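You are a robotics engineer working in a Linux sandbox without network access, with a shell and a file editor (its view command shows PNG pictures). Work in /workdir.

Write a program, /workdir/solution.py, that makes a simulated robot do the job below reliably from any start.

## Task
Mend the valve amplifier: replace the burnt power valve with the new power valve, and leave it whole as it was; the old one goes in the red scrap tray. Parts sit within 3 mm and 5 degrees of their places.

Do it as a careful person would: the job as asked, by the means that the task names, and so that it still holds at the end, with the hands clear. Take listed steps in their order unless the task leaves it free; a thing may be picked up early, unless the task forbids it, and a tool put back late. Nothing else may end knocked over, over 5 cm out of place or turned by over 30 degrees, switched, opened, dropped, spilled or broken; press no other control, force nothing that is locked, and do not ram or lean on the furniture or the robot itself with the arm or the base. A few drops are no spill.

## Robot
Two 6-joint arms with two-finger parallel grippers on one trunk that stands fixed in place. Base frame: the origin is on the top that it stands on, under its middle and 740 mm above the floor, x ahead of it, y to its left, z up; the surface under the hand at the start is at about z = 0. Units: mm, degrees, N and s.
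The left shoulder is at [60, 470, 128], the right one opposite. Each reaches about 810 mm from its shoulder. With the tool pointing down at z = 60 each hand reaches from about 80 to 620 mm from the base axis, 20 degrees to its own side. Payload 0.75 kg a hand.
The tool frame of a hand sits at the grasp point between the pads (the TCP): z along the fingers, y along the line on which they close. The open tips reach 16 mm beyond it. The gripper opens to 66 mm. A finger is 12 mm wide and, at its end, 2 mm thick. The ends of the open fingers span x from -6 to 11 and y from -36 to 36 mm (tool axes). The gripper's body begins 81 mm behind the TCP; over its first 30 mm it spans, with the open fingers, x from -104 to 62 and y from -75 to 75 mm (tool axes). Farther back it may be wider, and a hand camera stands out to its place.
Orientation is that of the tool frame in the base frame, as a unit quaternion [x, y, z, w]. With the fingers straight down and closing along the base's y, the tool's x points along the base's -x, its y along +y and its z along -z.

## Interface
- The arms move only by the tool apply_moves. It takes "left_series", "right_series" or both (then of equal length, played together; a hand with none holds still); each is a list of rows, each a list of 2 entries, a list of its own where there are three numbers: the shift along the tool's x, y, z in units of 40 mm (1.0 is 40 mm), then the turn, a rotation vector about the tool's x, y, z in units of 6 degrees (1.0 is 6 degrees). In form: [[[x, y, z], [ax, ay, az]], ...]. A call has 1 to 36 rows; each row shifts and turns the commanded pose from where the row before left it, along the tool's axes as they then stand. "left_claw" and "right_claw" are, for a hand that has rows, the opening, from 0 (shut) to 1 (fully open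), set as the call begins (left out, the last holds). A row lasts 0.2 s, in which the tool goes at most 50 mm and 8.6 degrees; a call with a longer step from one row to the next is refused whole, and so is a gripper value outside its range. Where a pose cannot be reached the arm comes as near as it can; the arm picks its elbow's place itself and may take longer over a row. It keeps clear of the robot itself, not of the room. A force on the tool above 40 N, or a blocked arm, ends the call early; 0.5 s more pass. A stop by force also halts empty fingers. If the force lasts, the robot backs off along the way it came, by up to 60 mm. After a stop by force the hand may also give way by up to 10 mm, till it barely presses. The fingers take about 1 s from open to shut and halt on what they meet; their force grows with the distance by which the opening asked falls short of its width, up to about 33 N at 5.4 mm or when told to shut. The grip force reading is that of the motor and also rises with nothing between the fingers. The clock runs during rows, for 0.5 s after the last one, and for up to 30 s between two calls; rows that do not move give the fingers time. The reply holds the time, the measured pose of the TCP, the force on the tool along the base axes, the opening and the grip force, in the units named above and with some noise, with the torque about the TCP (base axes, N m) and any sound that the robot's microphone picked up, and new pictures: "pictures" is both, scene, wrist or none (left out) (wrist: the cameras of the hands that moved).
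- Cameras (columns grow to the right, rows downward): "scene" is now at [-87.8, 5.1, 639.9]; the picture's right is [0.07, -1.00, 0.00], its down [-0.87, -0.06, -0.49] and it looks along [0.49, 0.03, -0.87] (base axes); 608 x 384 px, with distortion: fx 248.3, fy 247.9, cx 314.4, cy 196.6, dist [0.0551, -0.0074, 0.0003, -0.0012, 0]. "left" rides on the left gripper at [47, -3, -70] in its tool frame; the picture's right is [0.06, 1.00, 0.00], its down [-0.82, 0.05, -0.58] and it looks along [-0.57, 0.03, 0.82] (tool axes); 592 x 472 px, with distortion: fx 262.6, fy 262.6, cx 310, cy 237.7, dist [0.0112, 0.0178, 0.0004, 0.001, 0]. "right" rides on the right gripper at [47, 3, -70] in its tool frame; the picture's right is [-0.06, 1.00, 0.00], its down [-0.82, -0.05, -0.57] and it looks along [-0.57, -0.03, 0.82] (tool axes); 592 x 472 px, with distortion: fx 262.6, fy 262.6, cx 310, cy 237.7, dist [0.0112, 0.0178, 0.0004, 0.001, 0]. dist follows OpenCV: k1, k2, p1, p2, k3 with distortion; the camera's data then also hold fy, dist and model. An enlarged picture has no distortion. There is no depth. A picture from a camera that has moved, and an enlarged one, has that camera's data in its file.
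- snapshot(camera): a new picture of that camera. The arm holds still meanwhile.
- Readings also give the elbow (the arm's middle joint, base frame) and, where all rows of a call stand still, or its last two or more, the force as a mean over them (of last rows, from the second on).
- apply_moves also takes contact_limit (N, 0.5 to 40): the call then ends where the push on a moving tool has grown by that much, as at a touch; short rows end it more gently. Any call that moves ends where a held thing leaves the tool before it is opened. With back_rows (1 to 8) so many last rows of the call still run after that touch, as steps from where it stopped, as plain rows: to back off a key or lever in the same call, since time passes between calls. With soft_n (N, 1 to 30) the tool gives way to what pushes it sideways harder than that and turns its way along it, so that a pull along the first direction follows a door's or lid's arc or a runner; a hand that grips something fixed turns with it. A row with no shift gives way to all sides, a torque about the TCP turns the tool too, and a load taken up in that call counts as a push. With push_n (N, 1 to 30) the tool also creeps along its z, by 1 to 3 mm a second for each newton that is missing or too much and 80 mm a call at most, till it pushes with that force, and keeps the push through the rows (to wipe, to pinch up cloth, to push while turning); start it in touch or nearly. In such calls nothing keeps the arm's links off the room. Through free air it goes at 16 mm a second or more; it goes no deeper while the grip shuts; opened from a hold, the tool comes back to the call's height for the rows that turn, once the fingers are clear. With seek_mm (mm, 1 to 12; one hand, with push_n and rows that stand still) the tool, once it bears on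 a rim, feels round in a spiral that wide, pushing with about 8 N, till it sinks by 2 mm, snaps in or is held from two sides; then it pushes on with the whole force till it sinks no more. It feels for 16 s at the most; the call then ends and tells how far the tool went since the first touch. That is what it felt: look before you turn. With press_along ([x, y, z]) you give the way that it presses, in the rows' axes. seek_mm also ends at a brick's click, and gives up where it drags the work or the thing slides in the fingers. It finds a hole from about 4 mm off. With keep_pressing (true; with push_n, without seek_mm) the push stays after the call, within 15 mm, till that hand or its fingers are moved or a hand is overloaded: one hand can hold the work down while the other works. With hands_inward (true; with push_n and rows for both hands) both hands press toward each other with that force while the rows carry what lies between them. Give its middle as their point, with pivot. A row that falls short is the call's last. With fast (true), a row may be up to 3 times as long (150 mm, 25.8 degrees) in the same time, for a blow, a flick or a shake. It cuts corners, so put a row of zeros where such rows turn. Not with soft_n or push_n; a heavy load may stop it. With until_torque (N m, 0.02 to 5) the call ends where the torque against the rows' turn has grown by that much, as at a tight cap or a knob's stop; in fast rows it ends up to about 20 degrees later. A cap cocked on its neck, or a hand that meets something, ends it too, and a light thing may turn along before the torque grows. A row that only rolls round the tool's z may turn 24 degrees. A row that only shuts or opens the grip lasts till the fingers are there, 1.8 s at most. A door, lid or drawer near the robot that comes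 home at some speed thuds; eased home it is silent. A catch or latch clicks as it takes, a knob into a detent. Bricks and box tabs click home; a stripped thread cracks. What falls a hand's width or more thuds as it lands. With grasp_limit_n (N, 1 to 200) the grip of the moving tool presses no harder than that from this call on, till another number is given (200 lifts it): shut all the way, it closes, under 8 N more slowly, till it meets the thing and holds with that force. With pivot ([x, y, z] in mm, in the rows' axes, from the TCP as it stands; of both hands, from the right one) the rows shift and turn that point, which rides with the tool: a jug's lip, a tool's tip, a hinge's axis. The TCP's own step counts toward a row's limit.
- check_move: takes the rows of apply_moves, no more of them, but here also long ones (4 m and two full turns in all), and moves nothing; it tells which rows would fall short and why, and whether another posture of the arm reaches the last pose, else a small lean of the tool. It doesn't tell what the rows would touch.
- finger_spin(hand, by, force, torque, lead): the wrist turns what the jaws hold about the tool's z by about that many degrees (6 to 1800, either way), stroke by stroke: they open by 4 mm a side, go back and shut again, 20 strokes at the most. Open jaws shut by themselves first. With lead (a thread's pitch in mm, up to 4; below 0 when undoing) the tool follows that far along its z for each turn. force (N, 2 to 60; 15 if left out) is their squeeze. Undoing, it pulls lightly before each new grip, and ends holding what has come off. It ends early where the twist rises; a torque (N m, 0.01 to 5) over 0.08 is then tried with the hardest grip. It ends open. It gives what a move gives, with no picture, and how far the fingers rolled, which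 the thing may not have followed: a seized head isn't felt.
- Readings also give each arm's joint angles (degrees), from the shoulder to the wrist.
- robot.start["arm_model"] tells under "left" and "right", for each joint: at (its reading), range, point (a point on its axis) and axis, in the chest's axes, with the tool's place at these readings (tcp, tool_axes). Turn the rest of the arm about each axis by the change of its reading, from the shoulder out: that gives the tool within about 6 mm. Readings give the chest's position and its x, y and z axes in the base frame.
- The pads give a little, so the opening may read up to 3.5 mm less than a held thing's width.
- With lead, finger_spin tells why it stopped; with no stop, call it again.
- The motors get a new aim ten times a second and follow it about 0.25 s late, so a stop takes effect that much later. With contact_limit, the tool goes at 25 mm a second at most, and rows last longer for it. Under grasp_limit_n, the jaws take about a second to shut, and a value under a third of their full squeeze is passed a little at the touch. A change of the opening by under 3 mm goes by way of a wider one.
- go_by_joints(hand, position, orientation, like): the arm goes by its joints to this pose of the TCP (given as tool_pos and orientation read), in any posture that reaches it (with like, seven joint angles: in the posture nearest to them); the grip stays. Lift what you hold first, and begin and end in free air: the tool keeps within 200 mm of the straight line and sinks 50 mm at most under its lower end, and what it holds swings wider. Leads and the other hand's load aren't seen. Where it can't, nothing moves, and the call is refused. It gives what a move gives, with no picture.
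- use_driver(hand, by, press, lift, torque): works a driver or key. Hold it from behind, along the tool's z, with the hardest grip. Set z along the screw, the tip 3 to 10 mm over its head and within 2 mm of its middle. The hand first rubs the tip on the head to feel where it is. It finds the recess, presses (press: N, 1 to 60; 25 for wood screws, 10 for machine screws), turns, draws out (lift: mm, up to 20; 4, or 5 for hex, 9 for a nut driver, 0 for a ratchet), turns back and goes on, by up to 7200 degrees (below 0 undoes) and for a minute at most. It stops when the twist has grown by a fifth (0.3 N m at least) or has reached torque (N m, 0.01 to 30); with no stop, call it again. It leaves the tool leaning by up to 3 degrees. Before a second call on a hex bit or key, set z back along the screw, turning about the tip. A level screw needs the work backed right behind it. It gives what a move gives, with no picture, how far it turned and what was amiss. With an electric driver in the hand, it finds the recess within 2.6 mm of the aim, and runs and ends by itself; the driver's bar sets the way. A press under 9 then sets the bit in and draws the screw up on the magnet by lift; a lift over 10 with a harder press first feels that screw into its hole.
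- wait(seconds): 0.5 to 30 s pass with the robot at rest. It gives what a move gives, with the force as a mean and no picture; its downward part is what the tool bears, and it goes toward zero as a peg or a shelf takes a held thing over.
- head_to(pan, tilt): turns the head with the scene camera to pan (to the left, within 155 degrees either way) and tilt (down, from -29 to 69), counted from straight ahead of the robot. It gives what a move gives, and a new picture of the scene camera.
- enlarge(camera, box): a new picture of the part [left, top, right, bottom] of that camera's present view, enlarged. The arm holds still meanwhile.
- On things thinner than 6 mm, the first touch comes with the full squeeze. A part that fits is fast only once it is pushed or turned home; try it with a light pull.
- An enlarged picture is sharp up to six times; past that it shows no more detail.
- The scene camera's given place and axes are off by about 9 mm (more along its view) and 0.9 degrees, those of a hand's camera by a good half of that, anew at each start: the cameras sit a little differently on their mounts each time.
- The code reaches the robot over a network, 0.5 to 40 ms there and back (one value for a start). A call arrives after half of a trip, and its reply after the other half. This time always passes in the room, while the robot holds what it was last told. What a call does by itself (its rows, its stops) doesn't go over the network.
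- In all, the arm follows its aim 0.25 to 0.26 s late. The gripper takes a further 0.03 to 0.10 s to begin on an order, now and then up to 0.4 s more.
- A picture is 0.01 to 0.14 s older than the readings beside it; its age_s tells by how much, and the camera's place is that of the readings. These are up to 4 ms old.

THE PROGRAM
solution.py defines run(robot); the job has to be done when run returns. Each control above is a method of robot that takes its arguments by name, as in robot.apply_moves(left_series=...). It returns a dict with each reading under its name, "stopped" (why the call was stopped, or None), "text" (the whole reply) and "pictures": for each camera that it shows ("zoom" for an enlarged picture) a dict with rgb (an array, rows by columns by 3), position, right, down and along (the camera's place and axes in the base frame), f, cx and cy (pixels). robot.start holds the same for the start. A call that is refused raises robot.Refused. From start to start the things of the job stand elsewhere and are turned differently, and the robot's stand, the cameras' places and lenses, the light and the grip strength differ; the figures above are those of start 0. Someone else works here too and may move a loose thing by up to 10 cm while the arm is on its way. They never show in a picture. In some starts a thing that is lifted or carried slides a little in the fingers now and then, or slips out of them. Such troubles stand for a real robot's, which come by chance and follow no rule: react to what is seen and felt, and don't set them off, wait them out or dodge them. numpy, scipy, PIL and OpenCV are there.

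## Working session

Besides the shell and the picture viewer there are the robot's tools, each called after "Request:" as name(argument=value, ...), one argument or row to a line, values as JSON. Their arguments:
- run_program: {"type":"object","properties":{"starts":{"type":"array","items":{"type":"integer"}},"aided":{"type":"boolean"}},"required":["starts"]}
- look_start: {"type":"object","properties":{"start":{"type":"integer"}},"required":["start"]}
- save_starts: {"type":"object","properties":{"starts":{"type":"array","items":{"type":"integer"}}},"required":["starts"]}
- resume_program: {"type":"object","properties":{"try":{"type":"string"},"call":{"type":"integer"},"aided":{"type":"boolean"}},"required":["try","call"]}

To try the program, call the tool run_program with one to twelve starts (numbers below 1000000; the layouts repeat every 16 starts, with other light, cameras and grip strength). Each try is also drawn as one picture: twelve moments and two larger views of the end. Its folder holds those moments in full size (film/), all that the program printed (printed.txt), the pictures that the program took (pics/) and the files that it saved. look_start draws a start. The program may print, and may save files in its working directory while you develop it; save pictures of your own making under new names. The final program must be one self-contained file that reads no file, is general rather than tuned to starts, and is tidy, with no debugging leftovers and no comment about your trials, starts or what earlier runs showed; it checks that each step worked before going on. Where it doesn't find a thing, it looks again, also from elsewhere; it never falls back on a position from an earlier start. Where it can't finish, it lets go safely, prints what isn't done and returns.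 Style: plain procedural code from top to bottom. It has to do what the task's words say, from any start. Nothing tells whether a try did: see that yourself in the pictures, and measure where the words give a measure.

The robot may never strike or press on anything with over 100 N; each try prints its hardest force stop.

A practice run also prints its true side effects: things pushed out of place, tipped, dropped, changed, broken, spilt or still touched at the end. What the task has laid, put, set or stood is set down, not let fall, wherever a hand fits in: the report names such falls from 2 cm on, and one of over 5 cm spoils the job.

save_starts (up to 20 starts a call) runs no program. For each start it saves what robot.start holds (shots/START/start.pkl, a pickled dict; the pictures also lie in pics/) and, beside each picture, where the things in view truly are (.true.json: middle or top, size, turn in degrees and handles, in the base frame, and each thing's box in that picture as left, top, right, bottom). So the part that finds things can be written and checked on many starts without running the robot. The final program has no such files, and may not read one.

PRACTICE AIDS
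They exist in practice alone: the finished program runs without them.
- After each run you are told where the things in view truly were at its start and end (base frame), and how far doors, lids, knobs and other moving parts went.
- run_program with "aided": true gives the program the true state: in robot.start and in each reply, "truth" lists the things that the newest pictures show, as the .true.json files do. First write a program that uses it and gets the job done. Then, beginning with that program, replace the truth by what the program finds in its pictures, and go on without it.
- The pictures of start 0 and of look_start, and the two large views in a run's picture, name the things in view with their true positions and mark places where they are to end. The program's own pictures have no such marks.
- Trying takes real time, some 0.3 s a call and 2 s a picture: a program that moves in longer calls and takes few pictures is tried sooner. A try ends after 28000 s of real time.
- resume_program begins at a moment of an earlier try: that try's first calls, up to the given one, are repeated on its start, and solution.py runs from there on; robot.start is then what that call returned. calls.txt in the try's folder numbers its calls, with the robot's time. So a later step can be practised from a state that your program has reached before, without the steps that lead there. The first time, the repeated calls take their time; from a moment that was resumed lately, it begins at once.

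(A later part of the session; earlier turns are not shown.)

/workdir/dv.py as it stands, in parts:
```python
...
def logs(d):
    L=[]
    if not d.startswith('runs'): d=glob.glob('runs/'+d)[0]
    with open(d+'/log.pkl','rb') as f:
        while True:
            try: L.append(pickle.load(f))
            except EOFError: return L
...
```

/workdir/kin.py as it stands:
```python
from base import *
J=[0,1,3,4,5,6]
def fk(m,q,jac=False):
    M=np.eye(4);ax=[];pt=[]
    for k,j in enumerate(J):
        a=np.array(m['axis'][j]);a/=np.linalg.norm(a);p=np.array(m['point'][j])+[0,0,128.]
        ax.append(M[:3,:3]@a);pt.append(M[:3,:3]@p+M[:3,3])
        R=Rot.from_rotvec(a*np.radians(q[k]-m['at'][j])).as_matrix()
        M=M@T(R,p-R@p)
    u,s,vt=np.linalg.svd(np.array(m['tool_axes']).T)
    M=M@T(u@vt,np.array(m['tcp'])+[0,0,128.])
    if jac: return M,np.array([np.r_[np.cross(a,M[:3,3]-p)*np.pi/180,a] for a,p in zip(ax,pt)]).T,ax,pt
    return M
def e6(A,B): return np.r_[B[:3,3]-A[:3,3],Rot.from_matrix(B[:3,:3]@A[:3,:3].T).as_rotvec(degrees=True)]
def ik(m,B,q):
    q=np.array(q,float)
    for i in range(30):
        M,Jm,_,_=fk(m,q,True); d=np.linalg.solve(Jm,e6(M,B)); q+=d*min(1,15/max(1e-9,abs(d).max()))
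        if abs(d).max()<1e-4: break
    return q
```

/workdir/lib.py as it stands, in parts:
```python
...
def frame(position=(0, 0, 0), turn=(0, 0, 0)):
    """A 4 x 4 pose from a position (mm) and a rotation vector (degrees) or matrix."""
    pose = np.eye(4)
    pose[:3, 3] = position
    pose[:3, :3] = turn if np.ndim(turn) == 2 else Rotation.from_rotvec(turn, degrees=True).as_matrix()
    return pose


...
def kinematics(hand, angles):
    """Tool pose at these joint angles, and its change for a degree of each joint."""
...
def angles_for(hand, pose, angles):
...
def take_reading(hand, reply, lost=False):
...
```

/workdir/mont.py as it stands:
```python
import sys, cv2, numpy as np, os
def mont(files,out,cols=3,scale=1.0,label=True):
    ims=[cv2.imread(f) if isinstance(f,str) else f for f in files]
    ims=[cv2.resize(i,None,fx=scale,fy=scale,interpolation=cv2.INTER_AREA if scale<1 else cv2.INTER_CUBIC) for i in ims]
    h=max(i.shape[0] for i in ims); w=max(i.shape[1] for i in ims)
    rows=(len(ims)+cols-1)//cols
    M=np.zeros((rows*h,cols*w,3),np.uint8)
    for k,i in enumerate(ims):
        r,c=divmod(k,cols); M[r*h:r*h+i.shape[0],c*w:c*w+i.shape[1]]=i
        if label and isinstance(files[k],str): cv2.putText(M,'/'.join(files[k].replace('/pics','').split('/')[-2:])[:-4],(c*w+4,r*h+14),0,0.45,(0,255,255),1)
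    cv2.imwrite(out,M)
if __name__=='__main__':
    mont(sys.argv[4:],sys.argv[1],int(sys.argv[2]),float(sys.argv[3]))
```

```bash
cd /workdir; cat > m6.py <<'EOF'
from dv import *
import lib,sys
from lib import *
def series(run,h,m):
    L=logs(run);R=dict(side=h,model=m[h],chest=np.array([0,0,128.]));out=[]
    for i,(n,k,o) in enumerate(L):
        if 'left_tool_pos' not in o: continue
        if 'command' not in R: take_reading(R,o,True);C=kinematics(R,R['command'])[0];continue
        q0=R['angles'];take_reading(R,o);cs=[angles_for(R,C,q0)]
        for s,w in k.get(h+'_series',[]):
            C=C@frame(np.array(s)*40,np.array(w)*6);cs.append(angles_for(R,C,cs[-1]))
        out.append((i,q0,R['angles'],np.array(cs),R['force'],o['time_s']))
    return out
if __name__=='__main__':
    m=logs('006*')[0][2]['arm_model']
    D=series('007*','right',m)+series('005*','right',m)[:20]+series('006*','right',m)
    im=np.full((700,1500,3),255,np.uint8)
    for j in range(6):
        ox,oy=250+500*(j%3),175+350*(j//3)
        for k in range(-3,4): cv2.line(im,(ox+k*75,oy-150),(ox+k*75,oy+150),(200,200,200) if k else (0,0,0)); cv2.line(im,(ox-225,oy+k*50),(ox+225,oy+k*50),(200,200,200) if k else (0,0,0))
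        for i,q0,q1,cs,F,t in D:
            if len(cs)<5 or abs(F[2])>7: continue
            want=cs[-1]-cs[0];e=q1-q0-want
            cv2.circle(im,(int(ox+np.clip(want[j],-1.55,1.55)*150),int(oy-e[j]*250)),3,(200,0,0),-1)
    cv2.imwrite('v/m.png',im)
    for i,q0,q1,cs,F,t in D[1:9]+D[14:22]: print(i,'want',(cs[-1]-cs[0])[[0,1,2,4]],'got',(q1-q0)[[0,1,2,4]],'peak c-m',(cs[-2]-q1)[[0,1,2,4]],'c-m',(cs[-1]-q1)[[0,1,2,4]])
EOF
python3 m6.py
```

```text
4 want [ 0.23  0.82  4.79 -4.99] got [ 0.28  0.44  4.97 -4.68] peak c-m [ 0.2  -0.21 -0.34 -0.51] c-m [-0.06 -0.81 -0.67 -0.4 ]
5 want [-0.14  0.43  0.33 -0.88] got [-0.03  0.47  0.2  -1.15] peak c-m [-0.44 -0.24 -0.2  -0.25] c-m [-0.18 -0.85 -0.54 -0.14]
6 want [-0.11 -0.03  0.14  0.27] got [-0.01  0.1   0.1   0.37] peak c-m [-0.54 -1.12 -0.16 -0.13] c-m [-0.28 -0.98 -0.5  -0.24]
7 want [-0.1  -0.13  0.04 -0.1 ] got [-0.13 -0.09  0.08  0.09] peak c-m [-0.51 -1.56 -0.4  -0.54] c-m [-0.25 -1.02 -0.55 -0.43]
8 want [ 0.03 -0.04 -0.04 -0.19] got [-0.01 -0.01 -0.01 -0.31] peak c-m [-0.12 -1.24 -0.76 -0.42] c-m [-0.22 -1.06 -0.58 -0.32]
11 want [ 0.3  -0.05  1.07 -1.  ] got [ 0.23  0.09  0.43 -0.6 ] peak c-m [ 0.12 -1.42  0.4  -0.82] c-m [-0.14 -1.2   0.06 -0.71]
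14 want [ 0.16  0.21  1.22 -1.28] got [ 0.1  -0.08  1.72 -1.8 ] peak c-m [ 0.17 -0.31 -0.1  -0.3 ] c-m [-0.09 -0.91 -0.43 -0.19]
15 want [-0.12  0.4   0.56 -0.72] got [ 0.    0.22  0.47 -0.69] peak c-m [-0.47 -0.14 -0.01 -0.33] c-m [-0.21 -0.74 -0.35 -0.22]
27 want [-0.03  0.2   0.04  0.39] got [0.02 0.01 0.15 0.57] peak c-m [-0.43 -0.36 -0.24 -0.31] c-m [-0.3  -0.96 -0.4  -0.42]
28 want [-0.05  0.19 -0.11 -0.17] got [-0.08  0.42 -0.48  0.07] peak c-m [-0.47 -0.59 -0.37 -0.77] c-m [-0.27 -1.19 -0.03 -0.66]
29 want [ 0.03 -0.23  0.37 -0.24] got [ 0.07 -0.19  0.54 -0.59] peak c-m [-0.2  -1.82  0.13 -0.41] c-m [-0.31 -1.22 -0.2  -0.3 ]
32 want [ 0.15  1.08 -0.92  1.08] got [-0.06  0.86 -0.89  1.32] peak c-m [ 0.15 -0.41 -0.58 -0.43] c-m [-0.11 -1.01 -0.24 -0.54]
35 want [ 0.13  0.44  0.77 -1.29] got [ 0.14  0.37  0.83 -1.53] peak c-m [ 0.15 -0.34  0.03 -0.41] c-m [-0.11 -0.94 -0.3  -0.3 ]
36 want [-0.08  0.29  0.8  -0.8 ] got [ 0.02  0.23  0.78 -1.01] peak c-m [-0.47 -0.28  0.07 -0.2 ] c-m [-0.21 -0.88 -0.28 -0.09]
39 want [-0.02  0.3   0.77 -0.76] got [ 0.07  0.    0.13 -0.29] peak c-m [-0.35  0.02  0.71 -0.67] c-m [-0.29 -0.58  0.37 -0.56]
40 want [-0.17  0.6   1.57 -1.72] got [-0.02 -0.56  0.91 -1.16] peak c-m [-0.69  1.17  1.38 -1.23] c-m [-0.43  0.57  1.03 -1.12]
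```

View /workdir/v/m.png

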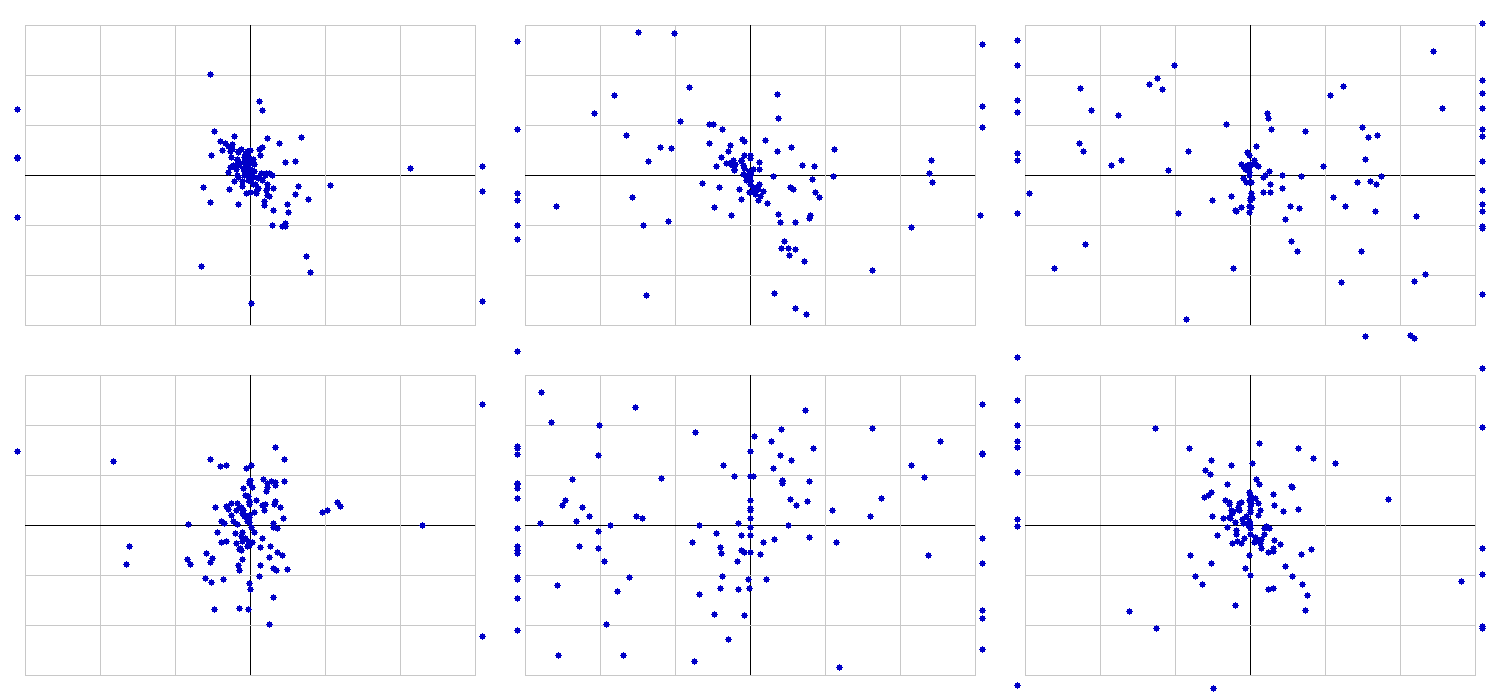

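```bash
cd /workdir && ls && wc -l *.py && cat vis.py vis2.py
```

```text
arm.py
ba.py
base.py
cal.py
dv.py
e1.py
e2.py
e3.py
e4.py
e5.py
kin.py
lib.py
m1.pkl
m1.py
m2.py
m3.py
m4.py
m5.py
m6.py
mont.py
parts.py
pics
rec.py
runs
shots
solution.py
start0
stripe.py
v
vis.py
vis2.py
    82 arm.py
    71 ba.py
    55 base.py
    68 cal.py
    56 dv.py
    19 e1.py
    19 e2.py
    22 e3.py
    64 e4.py
    37 e5.py
    20 kin.py
   471 lib.py
    38 m1.py
    30 m2.py
    20 m3.py
    40 m4.py
    18 m5.py
    26 m6.py
    13 mont.py
    57 parts.py
    29 rec.py
   559 solution.py
    21 stripe.py
   194 vis.py
    71 vis2.py
  2100 total
import itertools
import cv2
import numpy as np
from scipy.ndimage import uniform_filter1d
from scipy.spatial import ConvexHull
from scipy.spatial.transform import Rotation


# ---------------------------------------------------------------- poses

def frame(position=(0, 0, 0), turn=(0, 0, 0)):
    """A 4 x 4 pose from a position (mm) and a rotation vector (degrees) or matrix."""
    pose = np.eye(4)
    pose[:3, 3] = position
    pose[:3, :3] = turn if np.ndim(turn) == 2 else Rotation.from_rotvec(turn, degrees=True).as_matrix()
    return pose


def gap(a, b):
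    """Shift (mm) and turn (degrees) from pose a to pose b, in their common axes."""
    turn = Rotation.from_matrix(b[:3, :3] @ a[:3, :3].T).as_rotvec(degrees=True)
    return np.r_[b[:3, 3] - a[:3, 3], turn]


def nudged(pose, step):
    """The pose shifted, and turned about its own origin, by a step as gap() gives it."""
    return frame(pose[:3, 3] + step[:3], frame(turn=step[3:])[:3, :3] @ pose[:3, :3])


def carried(pose, points):
    return np.asarray(points, float) @ pose[:3, :3].T + pose[:3, 3]


def unit(v):
    v = np.asarray(v, float)
    return v / np.maximum(norm(v, axis=-1, keepdims=True), 1e-9)


inv, norm = np.linalg.inv, np.linalg.norm

# ---------------------------------------------------------------- shapes

BLACK, GREY, CREAM, WHITE = (45, 43, 40), (150, 148, 138), (225, 215, 180), (205, 200, 190)
RED, BROWN, WOOD, MIRROR = (150, 35, 30), (100, 65, 35), (175, 125, 60), (75, 72, 66)


def solid(points, colour, traced=True):
    """A convex solid. Without a colour it only hides things; untraced, its outline is not used."""
    points = np.array(points, float)
    hull = ConvexHull(points)
    faces = hull.equations
    edges = [(corners[k - 1], corners[k - 2], i, j)
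             for i, corners in enumerate(hull.simplices) for k, j in enumerate(hull.neighbors[i])
             if j > i and faces[i, :3] @ faces[j, :3] < 0.99999]
    middle = (points.min(0) + points.max(0)) / 2
    return dict(points=points, faces=faces, planes=np.unique(faces.round(6), axis=0), edges=np.array(edges),
                colour=np.array(colour or (np.nan,) * 3, float), traced=traced and colour is not None,
                middle=middle, radius=norm(points - middle, axis=1).max())


def block(xs, ys, zs, colour, rounding=0, traced=True):
    points = []
    for sides in itertools.product((0, 1), repeat=3):
        corner = np.array([sorted(span)[side] for span, side in zip((xs, ys, zs), sides)], float)
        outward = 2 * np.array(sides) - 1
        ways = [w for w in itertools.product((0, 0.414, 1), repeat=3) if max(w) == 1 and min(w) != 0.414]
        points += [corner + outward * rounding * (unit(w) - 1) for w in ways] if rounding else [corner]
    return solid(points, colour, traced)


def lathe(profile, colour, at=(0, 0, 0), traced=True):
    """A solid of revolution about z from (radius, height) pairs."""
    angles = np.radians(np.arange(0, 360, 10))
    return solid([np.add(at, (r * np.cos(a), r * np.sin(a), z)) for r, z in profile for a in angles], colour, traced)


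def placed(solids, pose):
    return [dict(solid(carried(pose, part['points']), None), colour=part['colour'], traced=part['traced'])
            for part in solids]


def masked(solids):
    return [dict(part, colour=np.full(3, np.nan), traced=False) for part in solids]


# ---------------------------------------------------------------- fitting shapes to pictures

def camera_pose(picture):
    axes = np.c_[picture['right'], picture['down'], picture['along']]
    return frame(picture['position'], Rotation.from_matrix(axes).as_matrix())


def view_of(picture, pose):
    """A picture with the pose that its camera is taken to have."""
    return dict(rgb=picture['rgb'].astype(np.float32), pose=pose, dist=np.array(picture.get('dist', [0.0] * 5)),
                f=np.array([picture['f'], picture.get('fy', picture['f'])]), c=np.array([picture['cx'], picture['cy']]))


def pixels(view, points):
    local = (np.asarray(points, float) - view['pose'][:3, 3]) @ view['pose'][:3, :3]
    x, y = np.moveaxis(np.clip(local[..., :2] / np.maximum(local[..., 2:], 1), -2, 2), -1, 0)
    k1, k2, p1, p2, k3 = view['dist']
    r = x * x + y * y
    grow = 1 + r * (k1 + r * (k2 + r * k3))
    bent = [x * grow + 2 * p1 * x * y + p2 * (r + 2 * x * x), y * grow + p1 * (r + 2 * y * y) + 2 * p2 * x * y]
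    return np.stack(bent, -1) * view['f'] + view['c']


def rays(view, spots):
    flat = (np.asarray(spots, float).reshape(-1, 1, 2) - view['c']) / view['f']
    flat = cv2.undistortPoints(flat, np.eye(3), view['dist'])[:, 0]
    return unit(np.c_[flat, np.ones(len(flat))] @ view['pose'][:3, :3].T)


def in_picture(view, spots, margin=3):
    return ((spots > margin) & (spots < np.array(view['rgb'].shape[1::-1]) - 1 - margin)).all(-1)


def sample(image, spots):
    """Image values at an array of pixel places."""
    grid = np.float32(spots).reshape(-1, spots.shape[-2], 2)
    values = cv2.remap(image, grid, None, cv2.INTER_LINEAR, borderMode=cv2.BORDER_REPLICATE)
    return values.reshape(spots.shape[:-1] + image.shape[2:])


def cast(bodies, eye, ways):
    """Distance and colour of what each ray meets first; bodies are (solids, pose) pairs."""
    depth, colour = np.full(len(ways), np.inf), np.tile(np.array(GREY, float), (len(ways), 1))
    for solids, pose in bodies:
        start, local = carried(inv(pose), eye), ways @ pose[:3, :3]
        for part in solids:
            toward = part['middle'] - start
            near = np.flatnonzero(toward @ toward - (local @ toward) ** 2 < part['radius'] ** 2)
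            slope = local[near] @ part['planes'][:, :3].T + 1e-12
            reach = -(part['planes'][:, :3] @ start + part['planes'][:, 3]) / slope
            enter, leave = np.where(slope < 0, reach, 0).max(1), np.where(slope > 0, reach, np.inf).min(1)
            hit = (enter < leave) & (enter < depth[near])
            depth[near[hit]], colour[near[hit]] = enter[hit], part['colour']
    return depth, colour


def outline(view, solids, pose, others=(), spacing=5):
    """Points on the visible outline (body axes), the outward normals in the picture and the colour steps there."""
    eye = view['pose'][:3, 3]
    start = carried(inv(pose), eye)
    points, normals, colours, tags = [], [], [], []
    for index, part in enumerate(solids):
        if not part['traced']:
            continue
        facing = part['faces'][:, :3] @ start + part['faces'][:, 3] > 0
        rim = part['edges'][facing[part['edges'][:, 2]] != facing[part['edges'][:, 3]]]
        a, b = part['points'][rim[:, 0]], part['points'][rim[:, 1]]
        lengths = norm(unit(a - start) - unit(b - start), axis=1) * view['f'][0] + 1e-9
        along = np.arange(spacing / 2, lengths.sum(), spacing)
        edge = np.searchsorted(np.cumsum(lengths), along)
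        share = (np.cumsum(lengths)[edge] - along) / lengths[edge]
        outward = unit(np.cross(a - start, b - start))
        outward *= np.sign(outward @ (start - part['points'].mean(0)))[:, None]
        points.append(a[edge] + (b - a)[edge] * share[:, None])
        normals.append(outward[edge])
        colours.append(np.tile(part['colour'], (len(edge), 1)))
        tags.append(np.c_[np.full(len(edge), index), rim[edge, :2], share])  #DEV
    points, normals, colours = np.vstack(points), np.vstack(normals) @ pose[:3, :3].T, np.vstack(colours)
    keep = in_picture(view, pixels(view, carried(pose, points)))
    points, normals, colours = points[keep], normals[keep], colours[keep]
    tags = np.vstack(tags)[keep]  #DEV
    sight = carried(pose, points) - eye
    distance = norm(sight, axis=1)
    pixel = normals * distance[:, None] / view['f'][0]
    depth, behind = cast([(solids, pose), *others], eye, unit(np.vstack([sight + k * pixel for k in (-2, 0.3, 2)])))
    depth, behind = depth.reshape(3, -1), behind.reshape(3, -1, 3)
    step = behind[1] - colours
    keep = (depth[1] > distance - 1.5) & (norm(step, axis=1) > 60)
    keep &= (norm(behind[0] - colours, axis=1) < 1) & (norm(behind[2] - behind[1], axis=1) < 60)
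    across = unit(pixels(view, eye + sight + np.cross(unit(sight), pixel)) - pixels(view, eye + sight))
    outline.tags = tags[keep]  #DEV
    return points[keep], np.c_[across[:, 1], -across[:, 0]][keep], unit(step[keep])


def find_edges(view, spots, normals, steps, reach):
    """For each spot: how far along its normal the matching edge lies (pixels), and how clear it is (0 to 1)."""
    offsets = np.arange(-reach - 1.5, reach + 1.6, 0.5)
    lines = spots[:, None] + normals[:, None] * offsets[:, None]
    sideways = (normals[:, ::-1] * (1, -1))[:, None]
    profile = sum(sample(view['rgb'], lines + k * sideways) for k in (-1.2, 0, 1.2)) / 3
    rise = np.einsum('nkc,nc->nk', profile[:, 4:] - profile[:, :-4], steps)
    clear = np.clip(rise / (0.4 * profile[:, 2:-2].mean(2) + 10), 0, 1)[:, 1:-1]
    clear *= (rise[:, 1:-1] >= rise[:, :-2]) & (rise[:, 1:-1] > rise[:, 2:]) & (clear > 0.2)
    offsets = offsets[3:-3]
    best = np.argmax(clear / (1 + (offsets / reach) ** 2), 1)
    rows = np.arange(len(best))
    before, at, after = (rise[rows, best + k] for k in range(3))
    fine = np.clip((after - before) / np.maximum(2 * at - before - after, 1e-6), -1, 1) / 4
    return offsets[best] + fine, clear[rows, best]


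def fit(sightings, pose, spread, reaches=(10, 7, 5, 3, 2, 2), expected=None):
    """Moves a body until its outline lies on the edges of all sightings (view, solids, other bodies).

    spread is how far it may lie from the expected pose (mm and degrees, as gap() gives them).
    Returns the pose, the share of the outline that matches in each view, and the pose's covariance."""
    expected = pose if expected is None else expected
    stiffness = np.diag(np.array(spread, float) ** -2)
    for reach in reaches:
        slopes, offsets, clarity = [], [], []
        for view, solids, others in sightings:
            points, normals, steps = outline(view, solids, pose, others)
            spots = pixels(view, carried(pose, points))
            moved = [pixels(view, carried(nudged(pose, d), points)) for d in np.eye(6) * 0.01]
            slopes.append(((moved - spots) * normals).sum(2).T / 0.01)
            found = find_edges(view, spots, normals, steps, reach) if len(points) else np.zeros((2, 0))
            offsets.append(found[0])
            clarity.append(found[1])
        a, b, step = np.vstack(slopes), np.hstack(offsets), np.zeros(6)
        for width in reach * np.array([1, 0.7, 0.5, 0.3, 0.25]):
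            weighted = a.T * 0.2 * np.hstack(clarity) / (1 + ((b - a @ step) / width) ** 2) ** 2
            covariance = inv(weighted @ a + stiffness)
            step = covariance @ (weighted @ b + stiffness @ gap(pose, expected))
        pose = nudged(pose, step)
    match = [np.sum((abs(b - a @ step) < 1.2) & (c > 0)) / max(len(b), 25) for a, b, c in zip(slopes, offsets, clarity)]
    return pose, np.array(match), covariance


def edge_map(view, blur):
    """Gradients of the blurred logarithmic picture: rows by columns by colour, along x and along y."""
    soft = cv2.GaussianBlur(np.log(view['rgb'] + 20), (0, 0), blur)
    return [np.gradient(soft, axis=axis) * blur for axis in (1, 0)]


def rate(view, edges, solids, pose, changes, others=(), count=120):
    """How well the outline lies on edges after each of many changes (4 x 4, base axes) of the pose."""
    points, normals, steps = outline(view, solids, pose, others, 3)
    if len(points) < 8:
        return np.zeros(len(changes))
    some = slice(None, None, len(points) // count + 1)
    spots = pixels(view, carried(pose, points[some]) @ changes[:, :3, :3].transpose(0, 2, 1) + changes[:, None, :3, 3])
    rise = sum((sample(edges[k], spots) * steps[some]).sum(2) * normals[some, k] for k in (0, 1))
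    return (np.tanh(5 * rise) * in_picture(view, spots)).mean(1)


def search(view, solids, guesses, changes, spread, blur, others=(), tries=4):
    """Tries every change of every guessed pose, fits the most promising ones and returns the best fit."""
    edges = edge_map(view, blur)
    rating = np.array([rate(view, edges, solids, guess, changes, others) for guess in guesses])
    corners = np.vstack([part['points'][::9] for part in solids])
    tried, fits = [], []
    for index in np.argsort(-rating, axis=None)[:400]:
        pose = changes[index % len(changes)] @ guesses[index // len(changes)]
        spots = pixels(view, carried(pose, corners))
        if len(fits) < tries and all(np.median(norm(spots - old, axis=1)) > 2.5 * blur for old in tried):
            tried.append(spots)
            fits.append(fit([(view, solids, others)], pose, spread, (3 * blur, 2 * blur, blur + 1, 3, 2, 2)))
    return max(fits, key=lambda result: result[1][0])


def shifts(extent, step):
    ticks = np.arange(-extent, extent + 0.01, step)
    return np.array([frame((x, y, 0), np.eye(3)) for x in ticks for y in ticks])


def swings(view, extent):
    """Turns about a camera, for when it does not look quite where it is taken to."""
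    ticks = np.arange(-extent, extent + 0.01, 0.75)
    turns = Rotation.from_rotvec(list(itertools.product(ticks, ticks, ticks[::3])), degrees=True).as_matrix()
    return view['pose'] @ np.array([frame(turn=turn) for turn in turns]) @ inv(view['pose'])
```

```bash
cd /workdir && cat parts.py stripe.py arm.py cal.py
```

```text
# ---------------------------------------------------------------- the things, each in its own axes (mm)

def cage_solids():
    parts = [block((-94, 94), (-6, 6), (92, 93.6), BLACK), block((-22, 22), (-6, 6), (93.6, 112), CREAM, 3.4)]
    for s in (-1, 1):
        parts.append(block((92.8 * s, 95 * s), (-28, 28), (0, 93.6), BLACK))
        parts.append(block((-94, 94), (14.5 * s, 17.5 * s), (92, 93.6), BLACK))
        parts += [block((-94, 94), (25.5 * s, 28 * s), zs, BLACK) for zs in ((0, 7.3), (86.6, 93.6))]
        parts += [block((x - 1.2, x + 1.2), (25.7 * s, 28 * s), (3, 90), BLACK)
                  for x in (-75, -45, -30, -15, 15, 30, 45, 75)]
    return parts


def valve_solids(height, base, glass, dome):
    """From the tip of the spigot up; the white stripe faces -y."""
    cap = [(14 * np.cos(a), height - 14.5 * (1 - np.sin(a))) for a in np.radians([0, 15, 30, 45, 60, 75, 88])]
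    return [lathe([(15.95, 14.1), (15.95, 33.2), (15, 34.2)], base), lathe([(14, 34.2), cap[0]], glass),
            lathe(cap, dome), lathe([(4.5, 0), (10, 3), (10, 14)], None)]


def amplifier_solids():
    parts = [block((-150, 150), (-85, 85), (0, 62), GREY, traced=False),
             block((-146.5, 146.5), (-85.3, -85), (10.7, 56.7), CREAM),
             block((-134.9, -55.3), (28.8, 57.1), (62, 133.6), BLACK),
             block((-126.6, -63.5), (11.2, 74.7), (68, 127.6), BLACK, 8.4),
             block((74.3, 135.7), (31.5, 54.3), (62, 116.5), BLACK),
             block((80.7, 129.4), (17.2, 68.6), (67.6, 110.8), BLACK, 8.4),
             lathe([(18, 62), (18, 128)], None, (8, 42, 0))]
    parts += [block((84 * s, 93 * s), (-71, -19), (62, 72), None) for s in (-1, 1)]
    parts += [solid([(x + dx, y, z) for dx, y in ((0, -62), (3.9, -69.9), (-3.9, -69.9)) for z in (62, 62.2)], WHITE)
              for x in (-60, 0, 60)]
    parts += placed(valve_solids(78.8, RED, None, MIRROR), frame((-60, -45.1, 52)))
    return parts + placed(valve_solids(87, BROWN, None, MIRROR), frame((60, -45.1, 52)))


def socket_solids():
    holes = [lathe([(1.6, 14), (1.6, 14.1)], BLACK, (8.74 * np.cos(a), 8.74 * np.sin(a), 0))
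             for a in np.radians(np.arange(22.5, 360, 45))]
    return [lathe([(15, 10), (15, 14)], CREAM)] + holes


def finger_solids(width):
    tip = [(-3, -0.5, 16), (6.8, -0.5, 16), (-3, 1.1, 16), (6.8, 1.1, 16),
           (-19, 4, -26), (14.9, 4, -26), (-19, 18, -26), (14.9, 20.3, -26)]
    root = [(x, y, z) for xs, ys, z in [((-19, 20), (1, 21), -25), ((-32, 32), (1, 24), -45), ((-32, 32), (1, 24), -80)]
            for x in xs for y in ys]
    return [solid([(x, s * (y + width / 2), z) for x, y, z in points], colour)
            for s in (-1, 1) for points, colour in ((tip, BLACK), (root, None))]


CAGE_SEAT, SOCKET = frame((0, -45, 62)), frame((0, -45.1, 52))
CAGE, AMPLIFIER = cage_solids(), amplifier_solids()
OLD_VALVE, NEW_VALVE = valve_solids(95.9, BLACK, BROWN, BROWN), valve_solids(95, BLACK, None, MIRROR)
EMPTY = AMPLIFIER + placed(socket_solids(), SOCKET)
CLOSED = AMPLIFIER + placed(CAGE, CAGE_SEAT) + placed(OLD_VALVE, SOCKET)


def stripe_turn(view, pose, others):
    """How far the valve is turned from this pose by its white stripe (degrees), and how clearly the stripe shows."""
    turns = np.arange(0, 360, 0.5)
    ring = np.c_[np.sin(np.radians(turns)), -np.cos(np.radians(turns)), 0 * turns]
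    levels = [(16.2, z) for z in (17, 20, 23, 26, 29, 32)] + [(15.5, 34.0)] * 2
    points = carried(pose, [ring * r + (0, 0, z) for r, z in levels])
    sight = (points - view['pose'][:3, 3]).reshape(-1, 3)
    depth = cast([(NEW_VALVE, pose), *others], view['pose'][:3, 3], unit(sight))[0]
    spots = pixels(view, points)
    shown = (depth > norm(sight, axis=1) - 0.1).reshape(len(levels), -1) & in_picture(view, spots)
    light = uniform_filter1d(sample(view['rgb'], spots).min(2), 7, mode='wrap')
    shown &= np.roll(shown, 18, 1) & np.roll(shown, -18, 1)
    beside = np.maximum(np.roll(light, 18, 1), np.roll(light, -18, 1))
    ridge = (np.clip((light - beside) / (light + 10), 0, 1) * shown).sum(0)
    near = (np.argmax(ridge) + np.arange(-20, 21)) % len(turns)
    profile = (light[:, near] * shown[:, near[20], None]).sum(0)
    profile = np.clip((profile - profile.min()) / (np.ptp(profile) + 1e-6), 0.3, 0.7) - 0.3
    turn = turns[near[20]] + profile @ np.arange(-10, 10.1, 0.5) / (profile.sum() + 1e-6)
    return (turn + 180) % 360 - 180, ridge.max()


# ---------------------------------------------------------------- moving an arm

JOINTS = [0, 1, 3, 4, 5, 6]
FRICTION = np.array([0.26, 0.6, 0.34, 0.1, 0.11, 0.14])  # half the dead band of each joint, degrees
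SAG = np.array([0, -1.2, -0.5, 0, -0.08, 0])  # command less reading in the middle of that band
DOWN = np.diag([-1.0, 1.0, -1.0])
STILL = [[0.0] * 3, [0.0] * 3]


def new_hand(robot, side):
    hand = dict(side=side, model=robot.start['arm_model'][side], chest=np.array(robot.start['chest position']))
    take_reading(hand, robot.start, lost=True)
    return hand


def kinematics(hand, angles):
    """Tool pose at these joint angles, and its change for a degree of each joint."""
    model, pose, axes, points = hand['model'], frame(hand['chest']), [], []
    for joint, angle in zip(JOINTS, angles):
        axis, point = unit(model['axis'][joint]), np.array(model['point'][joint])
        axes.append(pose[:3, :3] @ axis)
        points.append(carried(pose, point))
        pose = pose @ frame(point, axis * (angle - model['at'][joint])) @ frame(-point)
    pose = pose @ frame(model['tcp'], Rotation.from_matrix(np.transpose(model['tool_axes'])).as_matrix())
    return pose, np.c_[np.radians(np.cross(axes, pose[:3, 3] - points)), axes].T


def angles_for(hand, pose, angles):
    for _ in range(25):
        now, slopes = kinematics(hand, angles)
        step = np.linalg.solve(slopes.T @ slopes + 1e-4 * np.eye(6), slopes.T @ gap(now, pose))
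        angles = angles + step / max(1, abs(step).max() / 15)
        if abs(step).max() < 0.005:
            break
    return angles


def take_reading(hand, reply, lost=False):
    side = hand['side']
    hand['reply'] = reply
    hand['read'] = frame(reply[side + '_tool_pos'], Rotation.from_quat(reply[side + '_orientation']).as_matrix())
    hand['angles'] = angles_for(hand, hand['read'], np.array(reply[side + '_joint angles'])[JOINTS])
    hand['width'] = reply[side + '_gripper_width']
    hand['force'] = np.array(reply.get(side + '_mean force', reply[side + '_contact_force']))
    if lost:
        hand['command'] = hand['angles'] + SAG


def between(a, b, mm, degrees):
    step = gap(a, b)
    count = int(np.ceil(max(norm(step[:3]) / mm, norm(step[3:]) / degrees, 1e-6)))
    return [nudged(a, step * k / count) for k in range(1, count + 1)]


def send(robot, hand, commands, **options):
    """Plays a list of commanded joint angles as rows."""
    side, last, rows = hand['side'], kinematics(hand, hand['command'])[0], []
    for angles in commands:
        for pose in between(last, kinematics(hand, angles)[0], 48, 8.3):
            step = gap(np.eye(4), inv(last) @ pose)
            rows.append([(step[:3] / 40).tolist(), (step[3:] / 6).tolist()])
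            last = pose
    hand['command'] = commands[-1]
    for first in range(0, len(rows), 36):
        reply = robot.apply_moves(**{side + '_series': rows[first:first + 36]}, **options)
        short = bool(reply['stopped']) or 'out of reach' in reply['text']
        take_reading(hand, reply, lost=short)
        if short:
            return False
    return True


def move(robot, hand, goal, mm=30, degrees=7, **options):
    angles, offset, lead, commands = hand['angles'], hand['command'] - hand['angles'], np.zeros(6), []
    for pose in between(hand['read'], goal, mm, degrees):
        step = angles_for(hand, pose, angles) - angles
        angles = angles + step
        lead = np.clip(lead + step * 4, -FRICTION, FRICTION)
        commands.append(angles + offset + lead)
    return send(robot, hand, commands + commands[-1:] * 3 + [angles + offset], **options)


# ---------------------------------------------------------------- where a hand truly is

FAULT_SPREAD = np.array([1.2, 0.8, 0.8, 3, 3, 3, 8, 8, 3])  # joint offsets (degrees), then the arm's foot (mm)


def tool_pose(hand, angles=None, fault=None):
    fault = hand['fault'] if fault is None else fault
    return frame(fault[6:9]) @ kinematics(hand, (hand['angles'] if angles is None else angles) + fault[:6])[0]


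def eye_pose(hand, angles=None, fault=None):
    fault = hand['fault'] if fault is None else fault
    return tool_pose(hand, angles, fault) @ nudged(hand['mount'], fault[9:])


def as_read(hand, pose):
    angles = angles_for(hand, frame(-hand['fault'][6:9]) @ pose, hand['angles'])
    return kinematics(hand, angles - hand['fault'][:6])[0]


def learn(hand):
    """Fits the hand's faults to all its sightings of the amplifier; the newest counts most."""
    for _ in range(2):
        fault, normal = hand['fault'], np.diag(np.r_[FAULT_SPREAD ** -2.0, np.zeros(6)])
        normal[9:, 9:] = hand['mount weight']
        pull = -normal @ fault
        for age, (angles, seen, truly, covariance) in enumerate(hand['fixes'][::-1]):
            misses = np.array([gap(truly, eye_pose(hand, angles, fault + d) @ seen) for d in np.eye(16, 15) * 0.01])
            slopes = (misses[:15] - misses[15]).T / 0.01
            play = np.array([0.03, 0.04, 0.04, 0.1, 0.1, 0.1, 0.3, 0.3, 0.3]) * (1 if age else 0.25)
            weight = inv(4 * covariance + slopes[:, :9] * play ** 2 @ slopes[:, :9].T)
            normal, pull = normal + slopes.T @ weight @ slopes, pull - slopes.T @ weight @ misses[15]
        hand['fault'] = fault + np.linalg.solve(normal, pull)


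def close_up(robot, camera, view, points, most=6):
    """An enlarged picture that holds these points."""
    size = np.array(view['rgb'].shape[1::-1])
    spots = np.clip(pixels(view, points), 0, size)
    half = size / 2 * np.clip((np.ptp(spots, axis=0) / size).max(), 1 / most, 1)
    middle = np.clip((spots.min(0) + spots.max(0)) / 2, half, size - half)
    box = np.round(np.r_[middle - half, middle + half]).astype(int).tolist()
    return robot.enlarge(camera=camera, box=box)['pictures']['zoom']


def around(solids, pose, margin):
    points = carried(pose, np.vstack([part['points'] for part in solids]))
    return np.vstack([points + margin * way for way in np.r_[np.eye(3), -np.eye(3)]])


def scene_view(robot, world, points=None):
    if points is None:
        picture = robot.snapshot(camera='scene')['pictures']['scene']
    else:
        picture = close_up(robot, 'scene', world['overview'], points)
    return view_of(picture, camera_pose(picture) @ world['head fault'])


def hand_view(robot, hand, points=None):
    if points is None:
        picture = robot.snapshot(camera=hand['side'])['pictures'][hand['side']]
    else:
        picture = close_up(robot, hand['side'], view_of(robot.start['pictures'][hand['side']], eye_pose(hand)), points)
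    hand['read'] = camera_pose(picture) @ inv(hand['given mount'])
    hand['angles'] = angles_for(hand, hand['read'], hand['angles'])
    return view_of(picture, eye_pose(hand))
```

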